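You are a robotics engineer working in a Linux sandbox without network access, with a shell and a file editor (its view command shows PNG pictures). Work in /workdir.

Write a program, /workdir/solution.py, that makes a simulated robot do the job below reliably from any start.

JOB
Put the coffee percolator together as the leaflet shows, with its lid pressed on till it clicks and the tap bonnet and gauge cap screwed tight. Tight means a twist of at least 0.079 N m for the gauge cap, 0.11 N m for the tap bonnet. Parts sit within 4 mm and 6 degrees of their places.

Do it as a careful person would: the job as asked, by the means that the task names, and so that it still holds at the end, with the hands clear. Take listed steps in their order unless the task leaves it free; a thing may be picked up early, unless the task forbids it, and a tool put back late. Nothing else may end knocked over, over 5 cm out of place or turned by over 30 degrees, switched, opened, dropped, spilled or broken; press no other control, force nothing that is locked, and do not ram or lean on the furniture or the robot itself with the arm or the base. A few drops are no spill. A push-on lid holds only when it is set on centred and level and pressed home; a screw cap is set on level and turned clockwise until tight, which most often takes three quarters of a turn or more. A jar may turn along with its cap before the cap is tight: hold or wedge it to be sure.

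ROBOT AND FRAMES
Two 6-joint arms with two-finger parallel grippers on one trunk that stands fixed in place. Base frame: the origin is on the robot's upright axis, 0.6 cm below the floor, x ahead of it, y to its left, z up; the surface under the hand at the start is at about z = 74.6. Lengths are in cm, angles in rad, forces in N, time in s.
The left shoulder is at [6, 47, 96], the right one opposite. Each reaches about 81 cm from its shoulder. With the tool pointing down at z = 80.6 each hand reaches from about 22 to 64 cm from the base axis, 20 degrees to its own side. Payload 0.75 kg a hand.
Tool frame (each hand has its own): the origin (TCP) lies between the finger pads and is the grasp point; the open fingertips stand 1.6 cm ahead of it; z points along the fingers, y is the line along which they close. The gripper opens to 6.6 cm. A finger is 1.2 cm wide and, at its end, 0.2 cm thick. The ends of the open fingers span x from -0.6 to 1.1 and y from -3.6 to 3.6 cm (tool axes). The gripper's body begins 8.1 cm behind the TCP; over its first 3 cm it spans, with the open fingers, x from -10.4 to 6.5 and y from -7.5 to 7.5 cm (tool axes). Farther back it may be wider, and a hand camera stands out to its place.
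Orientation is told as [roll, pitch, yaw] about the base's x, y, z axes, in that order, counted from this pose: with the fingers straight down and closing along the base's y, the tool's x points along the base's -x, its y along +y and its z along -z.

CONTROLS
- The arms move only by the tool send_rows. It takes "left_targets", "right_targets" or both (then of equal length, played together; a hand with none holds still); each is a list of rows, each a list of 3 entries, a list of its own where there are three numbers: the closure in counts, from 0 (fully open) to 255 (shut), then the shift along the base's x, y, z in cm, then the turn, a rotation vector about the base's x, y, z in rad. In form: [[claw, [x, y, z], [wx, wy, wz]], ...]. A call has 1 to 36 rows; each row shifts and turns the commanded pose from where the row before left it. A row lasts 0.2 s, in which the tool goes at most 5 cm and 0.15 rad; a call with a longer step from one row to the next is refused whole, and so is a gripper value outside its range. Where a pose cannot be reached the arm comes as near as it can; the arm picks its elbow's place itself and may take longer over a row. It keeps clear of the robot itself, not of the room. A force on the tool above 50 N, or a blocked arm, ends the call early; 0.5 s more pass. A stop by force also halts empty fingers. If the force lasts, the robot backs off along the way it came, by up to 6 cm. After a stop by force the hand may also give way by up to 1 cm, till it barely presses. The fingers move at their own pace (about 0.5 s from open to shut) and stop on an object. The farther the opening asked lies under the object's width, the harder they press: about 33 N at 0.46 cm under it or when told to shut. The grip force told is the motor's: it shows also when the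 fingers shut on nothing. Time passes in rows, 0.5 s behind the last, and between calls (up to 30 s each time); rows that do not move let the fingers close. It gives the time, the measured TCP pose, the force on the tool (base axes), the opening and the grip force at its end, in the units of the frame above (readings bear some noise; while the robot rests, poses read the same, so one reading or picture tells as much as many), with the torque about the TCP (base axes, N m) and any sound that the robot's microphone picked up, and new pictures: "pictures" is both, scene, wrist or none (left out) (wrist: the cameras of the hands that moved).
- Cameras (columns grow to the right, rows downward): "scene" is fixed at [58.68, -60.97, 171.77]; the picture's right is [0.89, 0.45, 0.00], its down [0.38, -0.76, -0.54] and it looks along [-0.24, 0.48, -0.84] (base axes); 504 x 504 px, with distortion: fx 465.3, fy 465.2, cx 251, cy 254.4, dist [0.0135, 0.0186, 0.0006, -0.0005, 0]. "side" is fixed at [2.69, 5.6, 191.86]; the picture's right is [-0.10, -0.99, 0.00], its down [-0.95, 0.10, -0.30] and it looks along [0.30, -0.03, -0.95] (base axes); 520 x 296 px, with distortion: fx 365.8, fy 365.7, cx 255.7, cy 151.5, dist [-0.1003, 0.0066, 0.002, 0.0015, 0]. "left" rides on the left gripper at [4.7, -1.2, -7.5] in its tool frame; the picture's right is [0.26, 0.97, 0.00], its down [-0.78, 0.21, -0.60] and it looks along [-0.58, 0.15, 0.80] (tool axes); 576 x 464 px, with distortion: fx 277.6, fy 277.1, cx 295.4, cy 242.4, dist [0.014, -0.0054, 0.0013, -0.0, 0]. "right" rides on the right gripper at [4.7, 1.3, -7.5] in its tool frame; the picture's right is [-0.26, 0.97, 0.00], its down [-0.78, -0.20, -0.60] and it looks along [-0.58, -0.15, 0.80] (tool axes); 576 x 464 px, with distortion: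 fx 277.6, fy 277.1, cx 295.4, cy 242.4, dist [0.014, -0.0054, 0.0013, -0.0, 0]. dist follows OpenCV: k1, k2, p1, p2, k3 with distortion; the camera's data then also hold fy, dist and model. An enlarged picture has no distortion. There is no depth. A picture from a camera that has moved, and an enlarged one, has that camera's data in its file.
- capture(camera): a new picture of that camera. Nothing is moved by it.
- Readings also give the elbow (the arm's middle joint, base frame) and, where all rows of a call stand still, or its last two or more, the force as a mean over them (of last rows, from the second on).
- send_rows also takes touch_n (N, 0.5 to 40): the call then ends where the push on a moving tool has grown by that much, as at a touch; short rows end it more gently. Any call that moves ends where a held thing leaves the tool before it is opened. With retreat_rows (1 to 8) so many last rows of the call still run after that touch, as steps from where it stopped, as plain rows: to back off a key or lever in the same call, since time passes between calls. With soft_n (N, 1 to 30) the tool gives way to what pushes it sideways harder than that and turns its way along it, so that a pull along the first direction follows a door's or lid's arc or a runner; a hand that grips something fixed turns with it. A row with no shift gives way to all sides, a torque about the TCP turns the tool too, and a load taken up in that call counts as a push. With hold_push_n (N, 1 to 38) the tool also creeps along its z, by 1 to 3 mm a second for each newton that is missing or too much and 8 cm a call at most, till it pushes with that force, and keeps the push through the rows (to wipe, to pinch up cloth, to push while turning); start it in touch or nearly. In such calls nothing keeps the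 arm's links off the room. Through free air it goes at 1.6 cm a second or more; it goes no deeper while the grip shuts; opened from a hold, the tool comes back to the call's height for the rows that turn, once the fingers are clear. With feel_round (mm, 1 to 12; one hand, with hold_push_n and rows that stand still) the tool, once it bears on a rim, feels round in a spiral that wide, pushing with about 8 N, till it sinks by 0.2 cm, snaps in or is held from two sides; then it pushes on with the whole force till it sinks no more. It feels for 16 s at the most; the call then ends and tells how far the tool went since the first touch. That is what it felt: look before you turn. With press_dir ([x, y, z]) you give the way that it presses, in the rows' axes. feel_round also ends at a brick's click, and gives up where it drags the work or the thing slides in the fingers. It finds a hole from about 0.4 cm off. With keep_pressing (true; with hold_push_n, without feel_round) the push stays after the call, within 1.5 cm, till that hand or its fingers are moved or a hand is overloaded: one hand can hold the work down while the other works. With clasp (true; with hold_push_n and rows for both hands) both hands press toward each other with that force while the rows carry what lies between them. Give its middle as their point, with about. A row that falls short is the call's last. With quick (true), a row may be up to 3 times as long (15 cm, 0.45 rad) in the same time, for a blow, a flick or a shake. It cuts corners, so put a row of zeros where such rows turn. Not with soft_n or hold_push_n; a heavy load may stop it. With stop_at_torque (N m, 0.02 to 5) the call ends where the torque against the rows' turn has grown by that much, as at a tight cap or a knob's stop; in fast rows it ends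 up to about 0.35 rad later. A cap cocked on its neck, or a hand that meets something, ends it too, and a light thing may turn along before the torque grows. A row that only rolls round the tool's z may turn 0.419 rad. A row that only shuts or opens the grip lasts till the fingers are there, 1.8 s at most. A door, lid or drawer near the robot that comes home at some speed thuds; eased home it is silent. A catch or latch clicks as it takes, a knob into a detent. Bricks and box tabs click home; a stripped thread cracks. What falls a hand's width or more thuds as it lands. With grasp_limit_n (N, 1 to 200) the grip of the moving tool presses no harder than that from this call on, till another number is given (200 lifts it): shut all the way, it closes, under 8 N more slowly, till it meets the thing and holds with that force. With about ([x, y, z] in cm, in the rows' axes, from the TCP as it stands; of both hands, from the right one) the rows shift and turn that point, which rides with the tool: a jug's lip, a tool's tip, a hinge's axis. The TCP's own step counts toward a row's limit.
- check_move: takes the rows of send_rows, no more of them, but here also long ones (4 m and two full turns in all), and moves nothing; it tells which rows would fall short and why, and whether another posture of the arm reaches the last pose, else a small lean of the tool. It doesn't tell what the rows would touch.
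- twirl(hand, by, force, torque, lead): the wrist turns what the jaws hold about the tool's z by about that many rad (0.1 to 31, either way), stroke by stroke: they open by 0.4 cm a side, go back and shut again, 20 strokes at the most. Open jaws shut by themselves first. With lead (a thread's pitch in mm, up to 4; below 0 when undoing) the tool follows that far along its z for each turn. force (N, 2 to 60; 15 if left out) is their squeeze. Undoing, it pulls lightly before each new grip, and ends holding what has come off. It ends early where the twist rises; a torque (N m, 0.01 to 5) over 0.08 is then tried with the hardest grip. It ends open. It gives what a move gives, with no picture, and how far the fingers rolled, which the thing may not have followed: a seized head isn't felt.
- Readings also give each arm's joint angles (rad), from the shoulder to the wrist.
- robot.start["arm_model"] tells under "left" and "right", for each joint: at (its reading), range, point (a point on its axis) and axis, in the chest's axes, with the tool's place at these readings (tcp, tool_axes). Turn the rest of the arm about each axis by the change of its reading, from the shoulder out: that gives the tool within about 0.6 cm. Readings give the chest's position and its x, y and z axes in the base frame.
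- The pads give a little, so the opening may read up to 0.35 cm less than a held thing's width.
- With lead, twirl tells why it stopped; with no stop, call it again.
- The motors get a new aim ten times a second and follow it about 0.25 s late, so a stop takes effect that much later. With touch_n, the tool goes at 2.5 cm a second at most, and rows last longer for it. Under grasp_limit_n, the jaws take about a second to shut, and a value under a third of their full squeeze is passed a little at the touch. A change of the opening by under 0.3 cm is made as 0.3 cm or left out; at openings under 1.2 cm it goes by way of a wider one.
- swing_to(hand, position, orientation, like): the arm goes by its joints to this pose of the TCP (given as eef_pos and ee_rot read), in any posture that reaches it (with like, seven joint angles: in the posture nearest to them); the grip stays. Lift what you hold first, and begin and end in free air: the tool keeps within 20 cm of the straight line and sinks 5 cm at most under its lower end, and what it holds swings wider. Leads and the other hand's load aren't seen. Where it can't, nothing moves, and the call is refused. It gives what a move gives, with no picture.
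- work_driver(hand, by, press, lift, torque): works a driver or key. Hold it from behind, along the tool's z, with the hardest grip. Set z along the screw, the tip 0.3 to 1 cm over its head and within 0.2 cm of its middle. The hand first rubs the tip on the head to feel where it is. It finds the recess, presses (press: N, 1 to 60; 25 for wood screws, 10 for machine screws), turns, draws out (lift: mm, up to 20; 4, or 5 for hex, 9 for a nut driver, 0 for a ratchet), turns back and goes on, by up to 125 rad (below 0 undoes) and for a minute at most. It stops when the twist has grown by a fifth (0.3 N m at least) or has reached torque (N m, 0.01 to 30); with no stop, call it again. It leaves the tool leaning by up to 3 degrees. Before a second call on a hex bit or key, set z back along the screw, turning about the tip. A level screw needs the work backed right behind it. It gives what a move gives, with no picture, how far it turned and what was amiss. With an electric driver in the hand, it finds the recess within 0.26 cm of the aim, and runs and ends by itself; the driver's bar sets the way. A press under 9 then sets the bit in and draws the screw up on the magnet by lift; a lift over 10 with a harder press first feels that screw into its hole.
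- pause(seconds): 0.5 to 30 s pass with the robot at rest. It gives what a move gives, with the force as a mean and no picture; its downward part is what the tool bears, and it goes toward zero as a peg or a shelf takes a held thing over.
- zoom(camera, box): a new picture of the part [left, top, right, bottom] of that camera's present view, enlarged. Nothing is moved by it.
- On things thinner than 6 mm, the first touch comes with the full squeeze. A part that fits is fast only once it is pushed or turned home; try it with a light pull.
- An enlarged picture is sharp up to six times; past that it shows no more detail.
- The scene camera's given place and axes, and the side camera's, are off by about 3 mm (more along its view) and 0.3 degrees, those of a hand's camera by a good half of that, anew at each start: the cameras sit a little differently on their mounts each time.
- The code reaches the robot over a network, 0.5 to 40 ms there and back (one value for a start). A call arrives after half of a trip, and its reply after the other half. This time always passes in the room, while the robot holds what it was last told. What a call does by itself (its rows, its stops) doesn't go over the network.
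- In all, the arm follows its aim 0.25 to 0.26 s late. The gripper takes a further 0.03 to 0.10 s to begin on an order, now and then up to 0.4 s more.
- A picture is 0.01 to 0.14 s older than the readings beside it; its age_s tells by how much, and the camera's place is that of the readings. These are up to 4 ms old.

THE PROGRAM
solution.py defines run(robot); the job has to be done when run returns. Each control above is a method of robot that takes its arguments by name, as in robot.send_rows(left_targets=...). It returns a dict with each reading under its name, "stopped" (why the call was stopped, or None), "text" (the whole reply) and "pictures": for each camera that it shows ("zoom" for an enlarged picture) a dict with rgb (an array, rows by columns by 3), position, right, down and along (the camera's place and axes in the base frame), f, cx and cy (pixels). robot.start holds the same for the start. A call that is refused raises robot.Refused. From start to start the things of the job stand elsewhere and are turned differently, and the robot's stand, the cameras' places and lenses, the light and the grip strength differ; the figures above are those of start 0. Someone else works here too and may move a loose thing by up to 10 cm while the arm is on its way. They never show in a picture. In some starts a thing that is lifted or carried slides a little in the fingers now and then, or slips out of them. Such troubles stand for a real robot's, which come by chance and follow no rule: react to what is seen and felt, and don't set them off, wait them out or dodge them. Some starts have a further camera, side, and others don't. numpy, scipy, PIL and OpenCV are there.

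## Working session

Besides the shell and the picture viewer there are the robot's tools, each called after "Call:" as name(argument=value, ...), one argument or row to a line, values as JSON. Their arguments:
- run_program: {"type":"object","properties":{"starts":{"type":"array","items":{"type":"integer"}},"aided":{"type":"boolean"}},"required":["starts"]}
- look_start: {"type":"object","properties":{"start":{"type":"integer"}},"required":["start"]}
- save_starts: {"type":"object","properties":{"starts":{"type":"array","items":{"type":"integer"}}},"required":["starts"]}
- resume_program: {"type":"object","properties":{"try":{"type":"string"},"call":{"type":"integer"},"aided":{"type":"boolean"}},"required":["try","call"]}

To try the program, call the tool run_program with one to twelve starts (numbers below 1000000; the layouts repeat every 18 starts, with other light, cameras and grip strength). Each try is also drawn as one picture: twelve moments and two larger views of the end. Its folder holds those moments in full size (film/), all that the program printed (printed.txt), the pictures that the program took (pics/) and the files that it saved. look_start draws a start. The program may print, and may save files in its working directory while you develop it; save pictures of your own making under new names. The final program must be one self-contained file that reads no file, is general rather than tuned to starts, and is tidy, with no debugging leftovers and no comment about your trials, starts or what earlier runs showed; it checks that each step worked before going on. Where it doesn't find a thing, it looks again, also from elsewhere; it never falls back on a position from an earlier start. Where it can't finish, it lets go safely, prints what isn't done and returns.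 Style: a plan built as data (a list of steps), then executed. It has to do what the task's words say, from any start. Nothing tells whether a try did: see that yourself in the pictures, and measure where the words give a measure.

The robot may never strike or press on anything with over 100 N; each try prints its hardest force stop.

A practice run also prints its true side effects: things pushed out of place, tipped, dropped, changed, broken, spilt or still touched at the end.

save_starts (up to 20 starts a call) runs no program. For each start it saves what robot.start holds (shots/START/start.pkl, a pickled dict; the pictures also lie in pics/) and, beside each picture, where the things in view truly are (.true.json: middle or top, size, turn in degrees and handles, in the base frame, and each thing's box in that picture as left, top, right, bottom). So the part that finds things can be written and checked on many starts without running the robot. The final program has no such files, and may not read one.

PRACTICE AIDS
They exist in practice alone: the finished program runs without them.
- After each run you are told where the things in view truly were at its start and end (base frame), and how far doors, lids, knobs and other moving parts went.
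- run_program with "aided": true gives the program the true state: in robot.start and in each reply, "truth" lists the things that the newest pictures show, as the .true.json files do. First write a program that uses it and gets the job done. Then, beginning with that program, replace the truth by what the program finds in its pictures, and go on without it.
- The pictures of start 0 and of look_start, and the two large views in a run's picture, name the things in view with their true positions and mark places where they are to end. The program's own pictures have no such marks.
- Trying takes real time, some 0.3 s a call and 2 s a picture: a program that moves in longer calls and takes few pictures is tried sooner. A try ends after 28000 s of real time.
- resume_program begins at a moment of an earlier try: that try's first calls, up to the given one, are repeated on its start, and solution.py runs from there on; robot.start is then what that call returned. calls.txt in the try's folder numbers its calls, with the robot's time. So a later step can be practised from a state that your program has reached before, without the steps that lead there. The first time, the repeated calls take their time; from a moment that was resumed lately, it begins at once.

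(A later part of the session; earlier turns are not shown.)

```bash
cd /workdir && ls && wc -l parts/*.py && cat parts/h_skills.py
```

```text
chk.py
d
dry.py
e.py
ed.py
exp
mk.py
mont.py
o
off.py
parts
pics
plot.py
runs
s
shots
solution.py
src
start0
t1.py
t10.py
t11.py
t2.py
t3.py
t4.py
t5.py
t6.py
t7.py
t8.py
t9.py
tab.py
tl.py
tw.py
v
   106 parts/a_geometry.py
   240 parts/b_arm.py
   160 parts/c_view.py
   208 parts/d_shapes.py
    92 parts/d_things.py
   137 parts/e_fitting.py
   146 parts/e_search.py
   271 parts/f_planning.py
   148 parts/g_shop.py
   580 parts/h_skills.py
    52 parts/i_plan.py
  2140 total


# --------------------------------------------------------------------------- taking hold and letting go

def outline_points(thing):
    return carry(thing.pose, thing.shape.points)


def held(arm):
    return Thing(arm.load.shape, arm.pose @ arm.load.pose)


def has_lost_load(arm):
    return arm.opening < arm.load.grip.width - 0.6


def tool_at(arm, pose, height):
    """The pose of the tool with the held part so high above a pose."""
    return shifted(pose, height * Z) @ inverse(arm.load.pose)


def height_over(arm, pose):
    return held(arm).place[2] - pose[2, 3]


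def adapted_grasp(shop, plan, thing):
    """The tool's pose for a planned grasp of the thing as it is seen now.

    It turns along with the thing as far as there is room, and keeps the fingertips off the table.
    """
    wanted, planned = (each.pose @ plan.grasp @ frame(PAD) for each in (thing, plan.thing))
    poses, points = frame(wanted[:3, 3], between(wanted, planned, (0, 0.5, 1))[:, :3, :3]) @ frame(-PAD), shop.riding_points(plan.arm)
    table = min(outline_points(thing)[:, 2].min(), shop.table + 0.4)
    poses = shifted(poses, np.outer(np.maximum(table + 0.3 - carry(poses, points)[..., 2].min(-1), 0), Z))
    usable = np.isfinite(strain(plan.arm, poses, points, shop.obstacles(thing.shape), table, 0.0))
    if not usable.any():
        raise Trouble(f"there is no room to take hold of the {thing.shape.name}")
    return poses[usable][0]


def take_hold(shop, plan):
    """Closes the hand on a thing, making sure on the way in that it is still there."""
    arm, thing, grip = plan.arm, plan.thing, plan.grip
    others, views = shop.obstacles(thing.shape), []
    arm.set_opening(grip.width + grip.gape)
    shop.travel(arm, backed(thing.pose @ plan.grasp, APPROACH))
    for back in (APPROACH, 2.5, 0.0):
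        if views:
            shop.settle(arm, backed(adapted_grasp(shop, plan, thing), back), PAD, 0.1 + 0.1 * back)
        views.append(shop.look(arm, outline_points(thing)))
        thing = fit(plan.thing, views, resting_leeway(thing, 0.3, 0.03), others).thing
        shown = fit(thing, views[-1:], JUST_THERE, others)
        if shown.expected > 20 and shown.share < 0.75 * thing.shape.sure:
            raise Trouble(f"the {thing.shape.name} is no longer where it was seen")
    close_on(shop, arm, thing, grip)


def close_on(shop, arm, thing, grip):
    """Shuts the fingers on the thing between them, which they centre and square."""
    pose = inverse(arm.pose) @ thing.pose
    shop.grip(arm, 0)
    if abs(arm.opening - grip.width + 0.15) > 0.45:
        raise Trouble(f"the fingers close to {arm.opening:.1f} cm, which is not the {thing.shape.name}'s width")
    held_at = carry(pose, np.array([grip.place]))[0]
    square = turn_onto(pose[:3, 2], unit(pose[:3, 2] * [1, 0, 1]))
    arm.load = Load(thing.shape, grip, frame(held_at * [1, 0, 1], square) @ frame(-held_at) @ pose)


def pick_up(shop, plan):
    arm = plan.arm
    take_hold(shop, plan)
    arm.load.taken_from, arm.load.taken_with = held(arm).pose, arm.pose
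    del shop.things[plan.thing.shape]
    shop.glide(arm, shifted(arm.pose, 4 * Z), pace=0.7, rest=2)
    check_load(shop, arm)


def check_load(shop, arm):
    """Finds how the part sits between the fingers now."""
    load, part = arm.load, held(arm)
    if has_lost_load(arm):
        raise Trouble(f"the {load.shape.name} has left the fingers")
    view = shop.look(arm, outline_points(part))
    pads = view.tool @ frame(carry(load.pose, np.array([load.grip.place]))[0])
    firm, slid = Leeway((0.08, 0.03, 0.05), (0.01, 0.02, 0), pads), Leeway((0.3, 0.03, 0.45), (0.01, 0.12, 0), pads)
    result = fit_firmly(part, [view], firm, slid)
    if result.share < load.shape.sure:
        raise Trouble(f"the {load.shape.name} doesn't show between the fingers")
    load.pose = inverse(view.tool) @ result.thing.pose


def sink(shop, arm, pose, aim, enough, stride, stir=0.15):
    """Lowers the held part to a height over a pose, step by step, while the wrist keeps its foot in line.

    Where it bears on something before it is low enough, it is stirred under that light touch to find its way.
    """
    foot, radii, behind, gain = arm.load.pose[:3, 3], [stir, 2 * stir], 0.0, 0.9
    touch = 0.011 * norm((arm.pose[:3, 3] - arm.shoulder)[:2])
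    while (height := height_over(arm, pose)) > aim:
        step = 0
        if behind < touch:
            step = min(stride, height - aim + 0.15, stride + touch - 0.2 - behind)
            lower = arm.solve(shifted(arm.pose, -step * Z))
            steered = arm.nudged(lower, foot, gain * (pose[:3, 3] - held(arm).place))
            shop.urge(arm, np.linspace(0, steered - arm.joints, 3 + int(step / 0.3))[1:])
        elif radii and height > enough:
            shop.stir(arm, foot, radii.pop(0))
        else:
            break
        behind, gain = max(behind + step - height + height_over(arm, pose), 0), 0.5
    return height


def let_go(shop, arm, rise=4.0):
    shop.grip(arm, arm.load.grip.width + arm.load.grip.berth)
    arm.load = None
    shop.glide(arm, shifted(arm.pose, rise * Z), pace=0.7, rest=2)


def best_turn(shop, arm, load, goal, drop, wound_up=False):
    """The goal of a held part, turned about its axis as suits the arm best."""
    goals = goal @ TURNS
    poses = goals @ inverse(load.pose)
    cost = placing_strain(arm, load.grip, poses, (0, drop, drop / 2), shop.obstacles(load.shape), shop.table, 0.0)
    if not np.isfinite(cost.min()):
        raise Trouble(f"the {load.shape.name} can't be put down the way it sits in the fingers")
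    return goals[np.argmin(cost + 10 * np.abs(poses[:, 2, 1]) + wound_up * arm.solve(poses)[:, 5])]


def set_down(shop, arm, pose):
    shop.travel(arm, tool_at(arm, pose, 4.5))
    check_load(shop, arm)
    shop.settle(arm, tool_at(arm, pose, 3.2), arm.load.pose[:3, 3], 0.15)
    shop.glide(arm, tool_at(arm, pose, 1.0), pace=0.4, rest=2)
    sink(shop, arm, pose, -0.4, np.inf, 0.4)
    shop.things[arm.load.shape] = Thing(arm.load.shape, frame([*held(arm).place[:2], pose[2, 3]], pose[:3, :3]))
    let_go(shop, arm)


def put_back(shop, arm):
    """Returns the held part to where it was taken from; if it sits askew in the fingers, by touch alone."""
    load = arm.load
    try:
        check_load(shop, arm)
        goal = best_turn(shop, arm, load, load.taken_from, 4.5)
    except Trouble:
        load.pose = inverse(load.taken_with) @ load.taken_from
        shop.travel(arm, tool_at(arm, load.taken_from, 3 + load.shape.radius))
        sink(shop, arm, load.taken_from, 0.3, np.inf, 0.6)
        let_go(shop, arm)
    else:
        set_down(shop, arm, goal)


def free_hands(shop):
    """Puts back what is being carried, opens the hands and takes them out of the way."""
    for arm in shop.arms:
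        if arm.load and arm.load.taken_from is not None and not has_lost_load(arm):
            put_back(shop, arm)
        if shop.things and not is_parked(arm):
            shop.grip(arm, arm.opening + 1.2 * (arm.squeeze > 2))
            arm.load = None
            for way in (-APPROACH * arm.pose[:3, 2], 5 * Z, 5 * Z):
                q = arm.solve(shifted(arm.pose, np.linspace(0, way, 6)))
                room = clearance(arm, q, shop.riding_points(arm), shop.obstacles())
                if arm.margin(q[-1]) > 0 and room.min() > min(room[0] - 0.3, 0.3):
                    shop.play({arm: q[1:]})
            shop.park(arm)


# --------------------------------------------------------------------------- bringing things within reach

def shortfall(shop, seat, poses):
    """By how much the seat of the pot in these poses and its part are beyond the easy reach of one arm.

    Any lack of room for a hand that turns over a screw neck adds to it.
    """
    def beyond(places, arm, reach):
        return np.maximum(norm((places - arm.shoulder)[..., :2]) - reach, 0)

    seats, part = carry(poses, seat.x * X[None])[..., 0, :], shop.things[seat.part].middle
    costs = [(beyond(seats, arm, 52 if seat.x else 58), beyond(part, arm, 54)) for arm in shop.arms]
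    lack = np.min([to_seat + to_part for to_seat, to_part in costs], axis=0) - min(to_part for _, to_part in costs)
    if seat.twist:
        sweep = 6.5 * heading(np.arange(0, math.tau, 0.7)) + (seat.depth + 15) * Z
        lack += 2.5 * (FAR - distance_to(shop.fixtures(), seats[..., None, :] + sweep).min(-1))
    return lack


def slide_pot(shop, seat, room=0.0, urgency=0.7):
    """Slides the pot to where this seat, and if possible the later ones, are easy to reach, with room round the part.

    First it clears the way.
    """
    def all_shortfalls(poses):
        return 3 * crowding(poses, shop.things[seat.part], room) + sum(
            (urgency if other is seat else 0.15) * shortfall(shop, other, poses) for other in SEATS if other.part in shop.things)

    fixed = shop.fixtures() + [thing for thing in shop.things.values() if not thing.shape.grips]
    loose = [thing for thing in shop.things.values() if thing.shape.grips and thing is not shop.pot]
    route = pot_route(shop.pot, shop.bench, fixed, loose, all_shortfalls)
    for thing in loose:
        crossed = thing.distance(carry(route, np.r_[POT_WALL, POT_FITTINGS])).min(1)
        if crossed.min() < min(0.5, crossed[0]) or crowding(route[-1], thing) > max(4, crowding(route[0], thing)):
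            for plan, goal in itertools.islice(stopovers(shop, thing, route), 1):
                move_on_table(shop, plan, goal)
    while len(route) > 1:
        route = drag_pot(shop, route)


def drag_pot(shop, route):
    """Takes the pot as far along its route as one grasp can; returns the rest of the route."""
    plan, count = plan_drag(shop.arms, route, shop.on_pot(), shop.obstacles(POT, *shop.fitted), shop.table)
    if not (arm := plan.arm):
        raise Trouble("no hand can take hold of the pot")
    take_hold(shop, plan)
    poses = np.concatenate([between(a, b, (0.25, 0.5, 0.75, 1)) for a, b in zip(route, route[1:count])])
    poses[:, 2, 3] = (arm.pose @ inverse(plan.grasp) @ frame(plan.grip.place))[2, 3] - plan.grip.place[2]
    for first in range(0, len(poses), 12):
        shop.play({arm: arm.solve(poses[first:first + 12] @ plan.grasp)}, touching=True)
    reached = held(arm).pose
    shop.things[POT] = Thing(POT, frame([*reached[:2, 3], shop.pot.place[2]], about(Z, bearing(reached[:3, 0]))))
    let_go(shop, arm)
    shop.glide(arm, backed(arm.pose, 2), rest=3)
    check_swivel(shop, [shop.look(arm)], plan.grip)
    return np.concatenate([shop.pot.pose[None], route[count:]])


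def check_swivel(shop, views, grip):
    """Finds how far the pot has swivelled between the fingers that dragged it."""
    pivot = carry(shop.pot.pose, np.array([grip.place]))[0]
    leeway = Leeway((0.3, 0.3, 0), (0, 0, 0.07), frame(pivot))
    results = [fit(moved(shop.pot, pivot, turn * np.eye(6)[5]), views, leeway, shop.obstacles(POT))
               for turn in np.linspace(-0.9, 0.9, 9)]
    shop.things[POT] = max(results, key=lambda result: result.share * (result.expected + 1) ** 0.25).thing
    check_pot(shop, views, 0.3)


def check_pot(shop, views, shift, rise=0.0):
    narrow, wide = (Leeway((far, far, rise), (0, 0, far / 15)) for far in (shift, 0.8))
    result = fit_firmly(shop.pot, views, narrow, wide, shop.obstacles(POT))
    if result.share < POT.sure:
        raise Trouble("the pot is no longer where it was seen")
    shop.things[POT] = result.thing


def plan_fetch(shop, thing, seat):
    """The best way to take a part from where it is straight to its seat."""
    others = shop.obstacles(thing.shape)
    ways = pickings(shop.arms, thing, thing.shape.grips, others, shop.table, on_axis=bool(seat.twist))
    return plan_carry(ways, shop.pot.pose @ frame((seat.x, 0, seat.depth)), seat.over - seat.depth, others, shop.table)


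def ways_to_shift(shop, thing):
    grips = thing.shape.grips + thing.shape.spare_grips
    narrow = [replace(grip, gape=0.9) for grip in grips]
    return pickings(shop.arms, thing, grips + narrow, shop.obstacles(thing.shape), shop.table)


def stopovers(shop, thing, route):
    """Ways to stand a part, or else to lay it, on a free spot off the pot's route, each with the part as it is then."""
    shape, others, ways = thing.shape, shop.obstacles(thing.shape), ways_to_shift(shop, thing)
    spots = free_spots(thing, shop.arms, shop.bench, others + [Thing(POT, pose) for pose in route[:0:-3]])
    rests = sorted((rest for rest in shape.rests if rest.steady), key=lambda rest: rest.tilt)
    for rest, spot in itertools.product(rests, spots):
        goals = [resting(shape, rest, spot, yaw) for yaw in np.arange(0, 360 if rest.tilt else 1, 30) * DEG]
        options = [(plan_carry(ways, goal.pose, 4.5, others, shop.table), goal) for goal in goals
                   if distance_to(others, outline_points(goal)).min() > 1.4 and crowding(route[-1], goal) < 3]
        yield from sorted((option for option in options if option[0].arm), key=lambda option: option[0].cost)


def move_on_table(shop, plan, goal):
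    pick_up(shop, plan)
    set_down(shop, plan.arm, best_turn(shop, plan.arm, plan.arm.load, goal.pose, 4.5))


def plan_next_leg(shop, seat):
    """The best way to take a part to its seat, or on to a spot from which it gets there more easily.

    Returns the plan, and the part as it is on that spot or None.
    """
    def onward_cost(part):
        if part.axis[2] < 0.9 and seat.twist:
            upright = Thing(part.shape, frame([*part.middle[:2], shop.table]))
            standing_up = plan_carry(ways_to_shift(shop, part), upright.pose, 4.5, shop.obstacles(part.shape), shop.table)
            return 3 + standing_up.cost + onward_cost(upright)
        spins = TURNS[:max(part.shape.period // 15, 1)]
        return max(plan_fetch(shop, Thing(part.shape, pose), seat).cost for pose in part.pose @ spins)

    direct = plan_fetch(shop, shop.things[seat.part], seat)
    options = [(direct.cost, direct, None)]
    for plan, goal in stopovers(shop, shop.things[seat.part], shop.pot.pose[None]) if direct.cost > 9 else ():
        if np.isfinite(cost := plan.cost + onward_cost(goal) + 1):
            options.append((cost, plan, goal))
        if len(options) > 6 or cost < 9:
            break
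    return min(options, key=lambda option: option[0])[1:]


def bring_near(shop, seat):
    """Moves the pot and the part about until a hand can take the part straight to its seat; returns how."""
    if seat.part not in shop.things:
        raise Trouble(f"the {seat.part.name} is not to be seen on the table")
    if shortfall(shop, seat, shop.pot.pose) > 3:
        slide_pot(shop, seat)
    for number in range(5):
        plan, goal = plan_next_leg(shop, seat)
        if goal:
            move_on_table(shop, plan, goal)
        elif plan.arm:
            return plan
        elif ways_to_shift(shop, shop.things[seat.part]) and shortfall(shop, seat, shop.pot.pose) > 3:
            slide_pot(shop, seat, urgency=2 + number)
        else:
            slide_pot(shop, seat, room=10 + number)
    raise Trouble(f"no hand can take the {seat.part.name} the way it lies")


def fetch(shop, seat):
    """Looks at the seat, then picks up its part in such a way that it can go onto it; returns the arm."""
    plan = bring_near(shop, seat)
    axis = seat_axis(shop, plan.arm, Load(seat.part, plan.grip, inverse(plan.grasp)), seat)
    sight_seat(shop, plan.arm, seat, shifted(axis, seat.over * Z) @ plan.grasp, 2)
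    pick_up(shop, plan)
    return plan.arm


# --------------------------------------------------------------------------- looking at the seats

def vantage_poses(shop, arm, near, points, count):
    """Poses near a given one from which the points show past the hand and its load, each from another side."""
    view, things = shop.look(arm), shop.obstacles()
    offsets = np.stack(np.meshgrid(np.arange(-14, 15, 2.0), np.arange(-14, 15, 2.0), (0, 3, 7)), -1).reshape(-1, 3)
    poses = shifted(near, offsets)
    poses = poses[arm.margin(arm.solve(poses)) > 0.05]
    poses = poses[clearance(arm, arm.solve(poses), shop.riding_points(arm), things) > 1.3]
    if not len(poses):
        raise Trouble("there is no room to look at the seat")
    worth, rays = [], []
    for pose in poses:
        eye = (pose @ arm.mount)[:3, 3]
        pixels, depth = view.project(carry(view.tool @ inverse(pose), points))
        shown = view.shows(pixels) * np.exp(-norm((pixels - view.centre) / view.size) ** 2)
        for thing in [shop.pot, *(Thing(load.shape, pose @ arm.load.pose) for load in view.loads)]:
            shown *= ~thing.hides(eye, points)
        rays.append(unit(points.mean(0) - eye))
        worth.append(shown.mean() / (norm(points - eye).mean() + 0.3 * norm(pose[:3, 3] - arm.pose[:3, 3])))
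    chosen = [np.argmax(worth)]
    while len(chosen) < count:
        worth = worth * np.minimum(angle_between(np.array(rays), rays[chosen[-1]]), 0.7)
        chosen.append(np.argmax(worth))
    return poses[chosen]


def look_round(shop, arm, near, points, count):
    """A whole and an enlarged view of the points from each of so many sides."""
    views = []
    for pose in vantage_poses(shop, arm, near, points, count):
        shop.travel(arm, pose)
        views += [shop.look(arm), shop.look(arm, points)]
    return views


def sight_seat(shop, arm, seat, near, count):
    measure_seat(shop, seat, look_round(shop, arm, near, carry(shop.pot.pose, seat.marks), count), 0.2, 0.08 * (count - 1))


def glance_at_seat(shop, arm, seat, near):
    """Looks at the seat past a large part; of the pot this shows only enough to tell whether it has been moved."""
    measured = shop.pot
    sight_seat(shop, arm, seat, near, 1)
    if norm(shop.pot.place - measured.place) < 0.5:
        shop.things[POT] = measured


def measure_seat(shop, seat, views, shift, rise):
    """Finds just where the pot is, or the stem in it if the part goes onto that."""
    if seat.on is POT:
        return check_pot(shop, views, shift, rise)
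    stem = Thing(STEM, shop.pot.pose @ shop.fitted[STEM])
    result = fit(stem, views, Leeway((shift, shift, rise)), shop.obstacles(STEM))
    if result.share < SURE:
        raise Trouble("the stem doesn't stand where it did")
    shop.fitted[STEM] = inverse(shop.pot.pose) @ result.thing.pose


def seat_foot(shop, seat):
    """Where the seat's axis meets the table."""
    return shop.pot.pose @ frame(shop.fitted[STEM][:3, 3] - FLOOR * Z if seat.on is STEM else seat.x * X)


def seat_axis(shop, arm, load, seat):
    """The foot of the seat's axis, turned as the load shall be."""
    goal = best_turn(shop, arm, load, shifted(seat_foot(shop, seat), seat.depth * Z), seat.over - seat.depth, bool(seat.twist))
    return shifted(goal, -seat.depth * Z)


def part_at(shop, seat, height):
    return Thing(seat.part, shifted(seat_foot(shop, seat), height * Z))


def find_on_seat(shop, arm, seat, near):
    """Looks for the part on its seat from two sides; returns it as it sits there, or None."""
    points = outline_points(part_at(shop, seat, seat.home))
    points = points[points[:, 2] > points[:, 2].max() - max(2.2, 2 * seat.part.radius)]
    shop.fitted[seat.part] = frame((seat.x, 0, seat.home))
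    views = look_round(shop, arm, near, points[::1 + len(points) // 60], 2)
    if seat.x:
        check_pot(shop, views, 0.3)
    others = shop.obstacles(seat.part)
    leeways = [Leeway((0.25, 0.25, 0.3), (tilt, tilt, 0.15 * bool(seat.part.period)), frame(points.mean(0))) for tilt in (0.03, 0.1)]
    result = max((fit_firmly(best_spin(part_at(shop, seat, seat.home + higher), views, others), views, *leeways, others)
                  for higher in (0, 1.0)), key=lambda result: result.share)
    if result.share < seat.part.sure or (seat.part.colour and not has_its_colour(result.thing, views)):
        del shop.fitted[seat.part]
        return None
    shop.things.pop(seat.part, None)
    return result.thing


def is_engaged(shop, seat, part):
    return part.place[2] < part_at(shop, seat, seat.inside + 0.55).place[2] and angle_between(part.axis, Z) < seat.tilt * DEG


def is_home(shop, seat, part):
    return is_engaged(shop, seat, part) and -0.7 < part.place[2] - part_at(shop, seat, seat.home).place[2] < 0.4


# --------------------------------------------------------------------------- putting parts on their seats

def line_up(shop, arm, seat):
    """Holds the part over its seat and measures both; returns the seat's axis."""
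    axis = seat_axis(shop, arm, arm.load, seat)
    hides_seat = seat.part.radius > 5
    if hides_seat:
        glance_at_seat(shop, arm, seat, tool_at(arm, axis, seat.over))
    shop.travel(arm, tool_at(arm, axis, seat.over))
    check_load(shop, arm)
    if not hides_seat:
        measure_seat(shop, seat, [shop.look(arm), shop.look(arm, carry(shop.pot.pose, seat.marks))], 0.08, 0)
    return frame(seat_foot(shop, seat)[:3, 3], axis[:3, :3])


def engage(shop, arm, seat):
    """Brings the held part into the mouth of its seat; returns the seat's axis."""
    shop.has_clicked = False
    for _ in range(3):
        axis = line_up(shop, arm, seat)
        shop.glide(arm, tool_at(arm, axis, seat.mouth + min(seat.hover - 1, 2.2)), pace=0.6, rest=2)
        if sink(shop, arm, axis, seat.inside, seat.inside + 0.35, 0.3, seat.stir) < seat.inside + 0.55:
            arm.load.taken_from = None
            return axis
        lift_off(shop, arm, seat, axis)
    raise Trouble(f"the {seat.part.name} doesn't go into its seat")


def lift_off(shop, arm, seat, axis):
    shop.glide(arm, shifted(arm.pose, (seat.over - height_over(arm, axis)) * Z), pace=0.6, rest=2)
    check_load(shop, arm)


def lower(shop, arm, seat, axis):
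    """Leads the engaged part down as far as the hand has room."""
    heights = np.arange(seat.depth, seat.home - 0.01, -0.1)
    q = arm.solve(np.array([tool_at(arm, axis, height) for height in heights]))
    room = clearance(arm, q, hand_points(arm, arm.load.grip.width + arm.load.grip.berth), [shop.pot])
    lowest = heights[max(np.cumprod((room > 0.8) & (arm.margin(q) > 0)).sum() - 1, 0)]
    sink(shop, arm, axis, lowest - 0.1, lowest + 0.3, 0.9)


def work_in(shop, arm, seat, axis):
    """Wiggles a part that sits tight down into its seat, under a push that is too light to upset the pot."""
    foot = arm.load.pose[:3, 3]
    for _ in range(8):
        shop.stir(arm, foot, 0.35)
        if height_over(arm, axis) > seat.home:
            shop.push(arm, foot, 1.2)
    shop.relax(arm)


def press_home(shop, arm, seat, axis):
    """Pushes the held lid down harder and harder till it clicks."""
    knob, pushed = carry(arm.load.pose, np.array([arm.load.grip.place]))[0], 0
    while not pushed or not shop.has_clicked and pushed < 52 and arm.force[2] < 42:
        shop.push(arm, knob, 4)
        pushed += 4
    shop.push(arm, knob, -pushed)
    if not shop.has_clicked:
        raise Trouble("the lid doesn't click")


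def follow_neck(shop, part):
    """Notes how the pot has turned on its foot, by the part on one of its necks."""
    shop.things[POT] = Thing(POT, frame(shop.pot.place, about(Z, bearing(part.place - shop.pot.place))))


def regrip(shop, arm, seat, height):
    """Lets go of a screwed part whose foot is at that height, winds the wrist back over it and takes hold again."""
    load, part = arm.load, held(arm)
    part.pose = frame([*part.place[:2], shop.pot.place[2] + height], about(Z, bearing(part.pose[:3, 0])))
    rise = part.shape.height - load.grip.place[2] + 1.2
    let_go(shop, arm, rise)
    step = (part.shape.period or 10) * DEG
    wound_back = bearing(arm.pose[:3, 1]) - 90 * DEG + arm.motors[5] - JOINT_LOW[5] - 0.1

    def grasp_on(thing):
        turn = wound_back - (wound_back - bearing(thing.pose[:3, 0])) % step
        pads = thing.place + (load.grip.place[2] + seat.depth - height) * Z
        return frame(pads, about(Z, turn) @ FINGERS_DOWN) @ frame(-PAD * Z)

    shop.swing({arm: arm.solve(shifted(grasp_on(part), rise * Z))}, rest=3)
    views = [shop.look(arm, outline_points(part))]
    leeways = [Leeway((far, far, 0.04), (0, 0, 0.1 * bool(part.shape.period))) for far in (0.2, 0.5)]
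    result = max((fit_firmly(guess, views, *leeways) for guess in (part, best_spin(part, views, []))), key=lambda result: result.share)
    if result.share < part.shape.sure:
        raise Trouble(f"the {part.shape.name} doesn't show on its neck")
    follow_neck(shop, result.thing)
    if abs(arm.solve(grasp_on(result.thing))[5] - arm.joints[5]) > 0.3:
        shop.swing({arm: arm.solve(shifted(grasp_on(result.thing), rise * Z))})
    shop.settle(arm, grasp_on(result.thing), PAD * Z, 0.1)
    close_on(shop, arm, result.thing, load.grip)


def pull_tight(shop, arm, seat):
    """Twists on in small steps; returns whether the part holds its twist with the wrist's friction on top."""
    twists = []
    while len(twists) < 20:
        shop.roll(arm, 0.03)
        twists.append(arm.twist)
        if arm.twist > 1.5 * seat.twist + 0.15:
            return True
    return np.median(twists[-8:]) > seat.twist + 0.1


def screw_tight(shop, arm, seat, axis):
    """Turns the held part clockwise, stroke by stroke, till it is tight."""
    start, turned = min(height_over(arm, axis), seat.depth), 0
    while turned < 5 * math.tau:
        before = arm.motors[5]
        for _ in range(4):
            stroke = JOINT_HIGH[5] - 0.65 - arm.motors[5]
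            if stroke > 0.2 and shop.roll(arm, stroke, stop_at_torque=0.12) and pull_tight(shop, arm, seat):
                return follow_neck(shop, held(arm))
        turned += max(arm.motors[5] - before, 2)
        regrip(shop, arm, seat, max(start - THREAD_PITCH * turned / math.tau, seat.home))
        shop.push(arm, PAD * Z, 2)
    raise Trouble(f"the {seat.part.name} turns without getting tight")


def put_on(shop, seat, finish):
    """Brings a part to its seat, finishes it there in the given way, and makes sure by sight that it is home.

    After a trouble the part may be on its seat already; then it is taken hold of there, and set on anew if it is askew.
    """
    part = None
    if seat.part in shop.brought and (plan := plan_fetch(shop, part_at(shop, seat, seat.depth), seat)).arm:
        part = find_on_seat(shop, plan.arm, seat, shifted(plan.thing.pose @ plan.grasp, 4 * Z))
    if part and finish is lower and is_home(shop, seat, part):
        return
    if part:
        plan = plan_fetch(shop, part, seat)
        if not (arm := plan.arm):
            raise Trouble(f"no hand can take hold of the {seat.part.name} on its seat")
        take_hold(shop, plan)
        axis = frame(seat_foot(shop, seat)[:3, 3], about(Z, bearing(held(arm).pose[:3, 0])))
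        if not is_engaged(shop, seat, part):
            del shop.fitted[seat.part]
            arm.load = replace(shop.brought[seat.part], pose=arm.load.pose)
            lift_off(shop, arm, seat, axis)
            axis = engage(shop, arm, seat)
    else:
        arm = fetch(shop, seat)
        shop.brought[seat.part] = replace(arm.load)
        axis = engage(shop, arm, seat)
    finish(shop, arm, seat, axis)
    below_rim = 0 if seat.x else shop.pot.place[2] + POT.height - arm.pose[2, 3]
    let_go(shop, arm, 4 + max(below_rim, 0))
    part = find_on_seat(shop, arm, seat, arm.pose)
    if not part or not is_home(shop, seat, part):
        raise Trouble(f"the {seat.part.name} doesn't sit in its place")
```

```bash
cd /workdir && cat parts/i_plan.py && cat mk.py
```

```text
# --------------------------------------------------------------------------- the plan

def rings(x, *circles):
    """Points on level circles, each given by its radius and height, round an axis of the pot."""
    return np.concatenate([radius * heading(np.arange(0, math.tau, 0.3)) + [x, 0, height] for radius, height in circles])


WELL, RIM, STEM_TOP = rings(0, (2.5, 7.0)), rings(0, (8.0, 20.0)), rings(0, (1.0, 19.9), (1.0, 18.0))
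TAP, GAUGE = rings(TAP_X, (1.3, 8.9), (1.5, 7.0)), rings(GAUGE_X, (0.9, 17.4), (1.25, 15.8))
ATTEMPTS = 7

PLAN = [
    ("find the pot and its parts", Workshop.survey),
    ("stand the pump stem in the well", put_on, Seat(STEM, POT, 0, 7.0, FLOOR, FLOOR, WELL, hover=14.5), lower),
    ("slide the spring onto the stem", put_on, Seat(SPRING, STEM, 0, 19.5, 15.5, 10.5, STEM_TOP), lower),
    ("slide the basket onto the stem", put_on, Seat(BASKET, STEM, 0, 19.5, 12.8, 12.7, STEM_TOP), lower),
    ("lay the spreader on the basket", put_on, Seat(SPREADER, STEM, 0, 19.5, 17.2, 17.2, STEM_TOP), lower),
    ("press the lid on till it clicks", put_on, Seat(LID, POT, 0, 20.0, 19.3, LID_HOME, RIM, stir=0.3), press_home),
    ("push the seal into the tap", put_on, Seat(SEAL, POT, TAP_X, 8.9, 7.9, 7.8, TAP, hover=3.2, tilt=10), work_in),
    ("screw the tap bonnet tight", put_on, Seat(BONNET, POT, TAP_X, 8.9, 8.6, 8.1, TAP, 0.11, hover=3.2), screw_tight),
    ("slide the gauge tube into its sockets", put_on, Seat(TUBE, POT, GAUGE_X, 17.4, 8.8, 8.0, GAUGE), lower),
    ("screw the gauge cap tight", put_on, Seat(CAP, POT, GAUGE_X, 17.4, 17.1, 16.6, GAUGE, 0.079, hover=3.2), screw_tight),
    ("take the hands away", free_hands),
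]
SEATS = [arguments[0] for _, skill, *arguments in PLAN if skill is put_on]


def attempt(shop, text, skill, *arguments):
    """Carries out a step; after a trouble it frees the hands, looks at everything anew and tries again."""
    for number in range(ATTEMPTS):
        try:
            if number:
                free_hands(shop)
            if number and skill is put_on:
                shop.survey(doubted=arguments[0].part)
            skill(shop, *arguments)
            print(f"Done: {text}.")
            return True
        except (Trouble, shop.robot.Refused) as trouble:
            print(f"Trouble while trying to {text}: {trouble}")
    return False


def run(robot):
    shop = Workshop(robot)
    for number, step in enumerate(PLAN):
        if not attempt(shop, *step):
            attempt(shop, *PLAN[-1])
            print("Not done: " + "; ".join(text for text, *_ in PLAN[number:-1] or PLAN[-1:]) + ".")
            return
#!/usr/bin/env python3
"""mk.py [run call] [exp files] [K=V]"""
import sys,glob,base64
a=sys.argv[1:]; s=''.join(open(f).read() for f in sorted(glob.glob('parts/*.py')))
if a!=['final']:
    s+=open('exp/dev.py').read()+open('exp/trace.py').read()
    if a and '_start' in a[0]:
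        s+='\nSTATE=%r\nBASE=%s\n'%(base64.b64encode(open(f'runs/{a[0]}/state_{a[1]}.pkl','rb').read()),a[1]); a=a[2:]
    for x in a: s+='\n'+(x if '=' in x else open('exp/%s.py'%x).read())+'\n'
open('solution.py','w').write(s); compile(s,'solution.py','exec')
```

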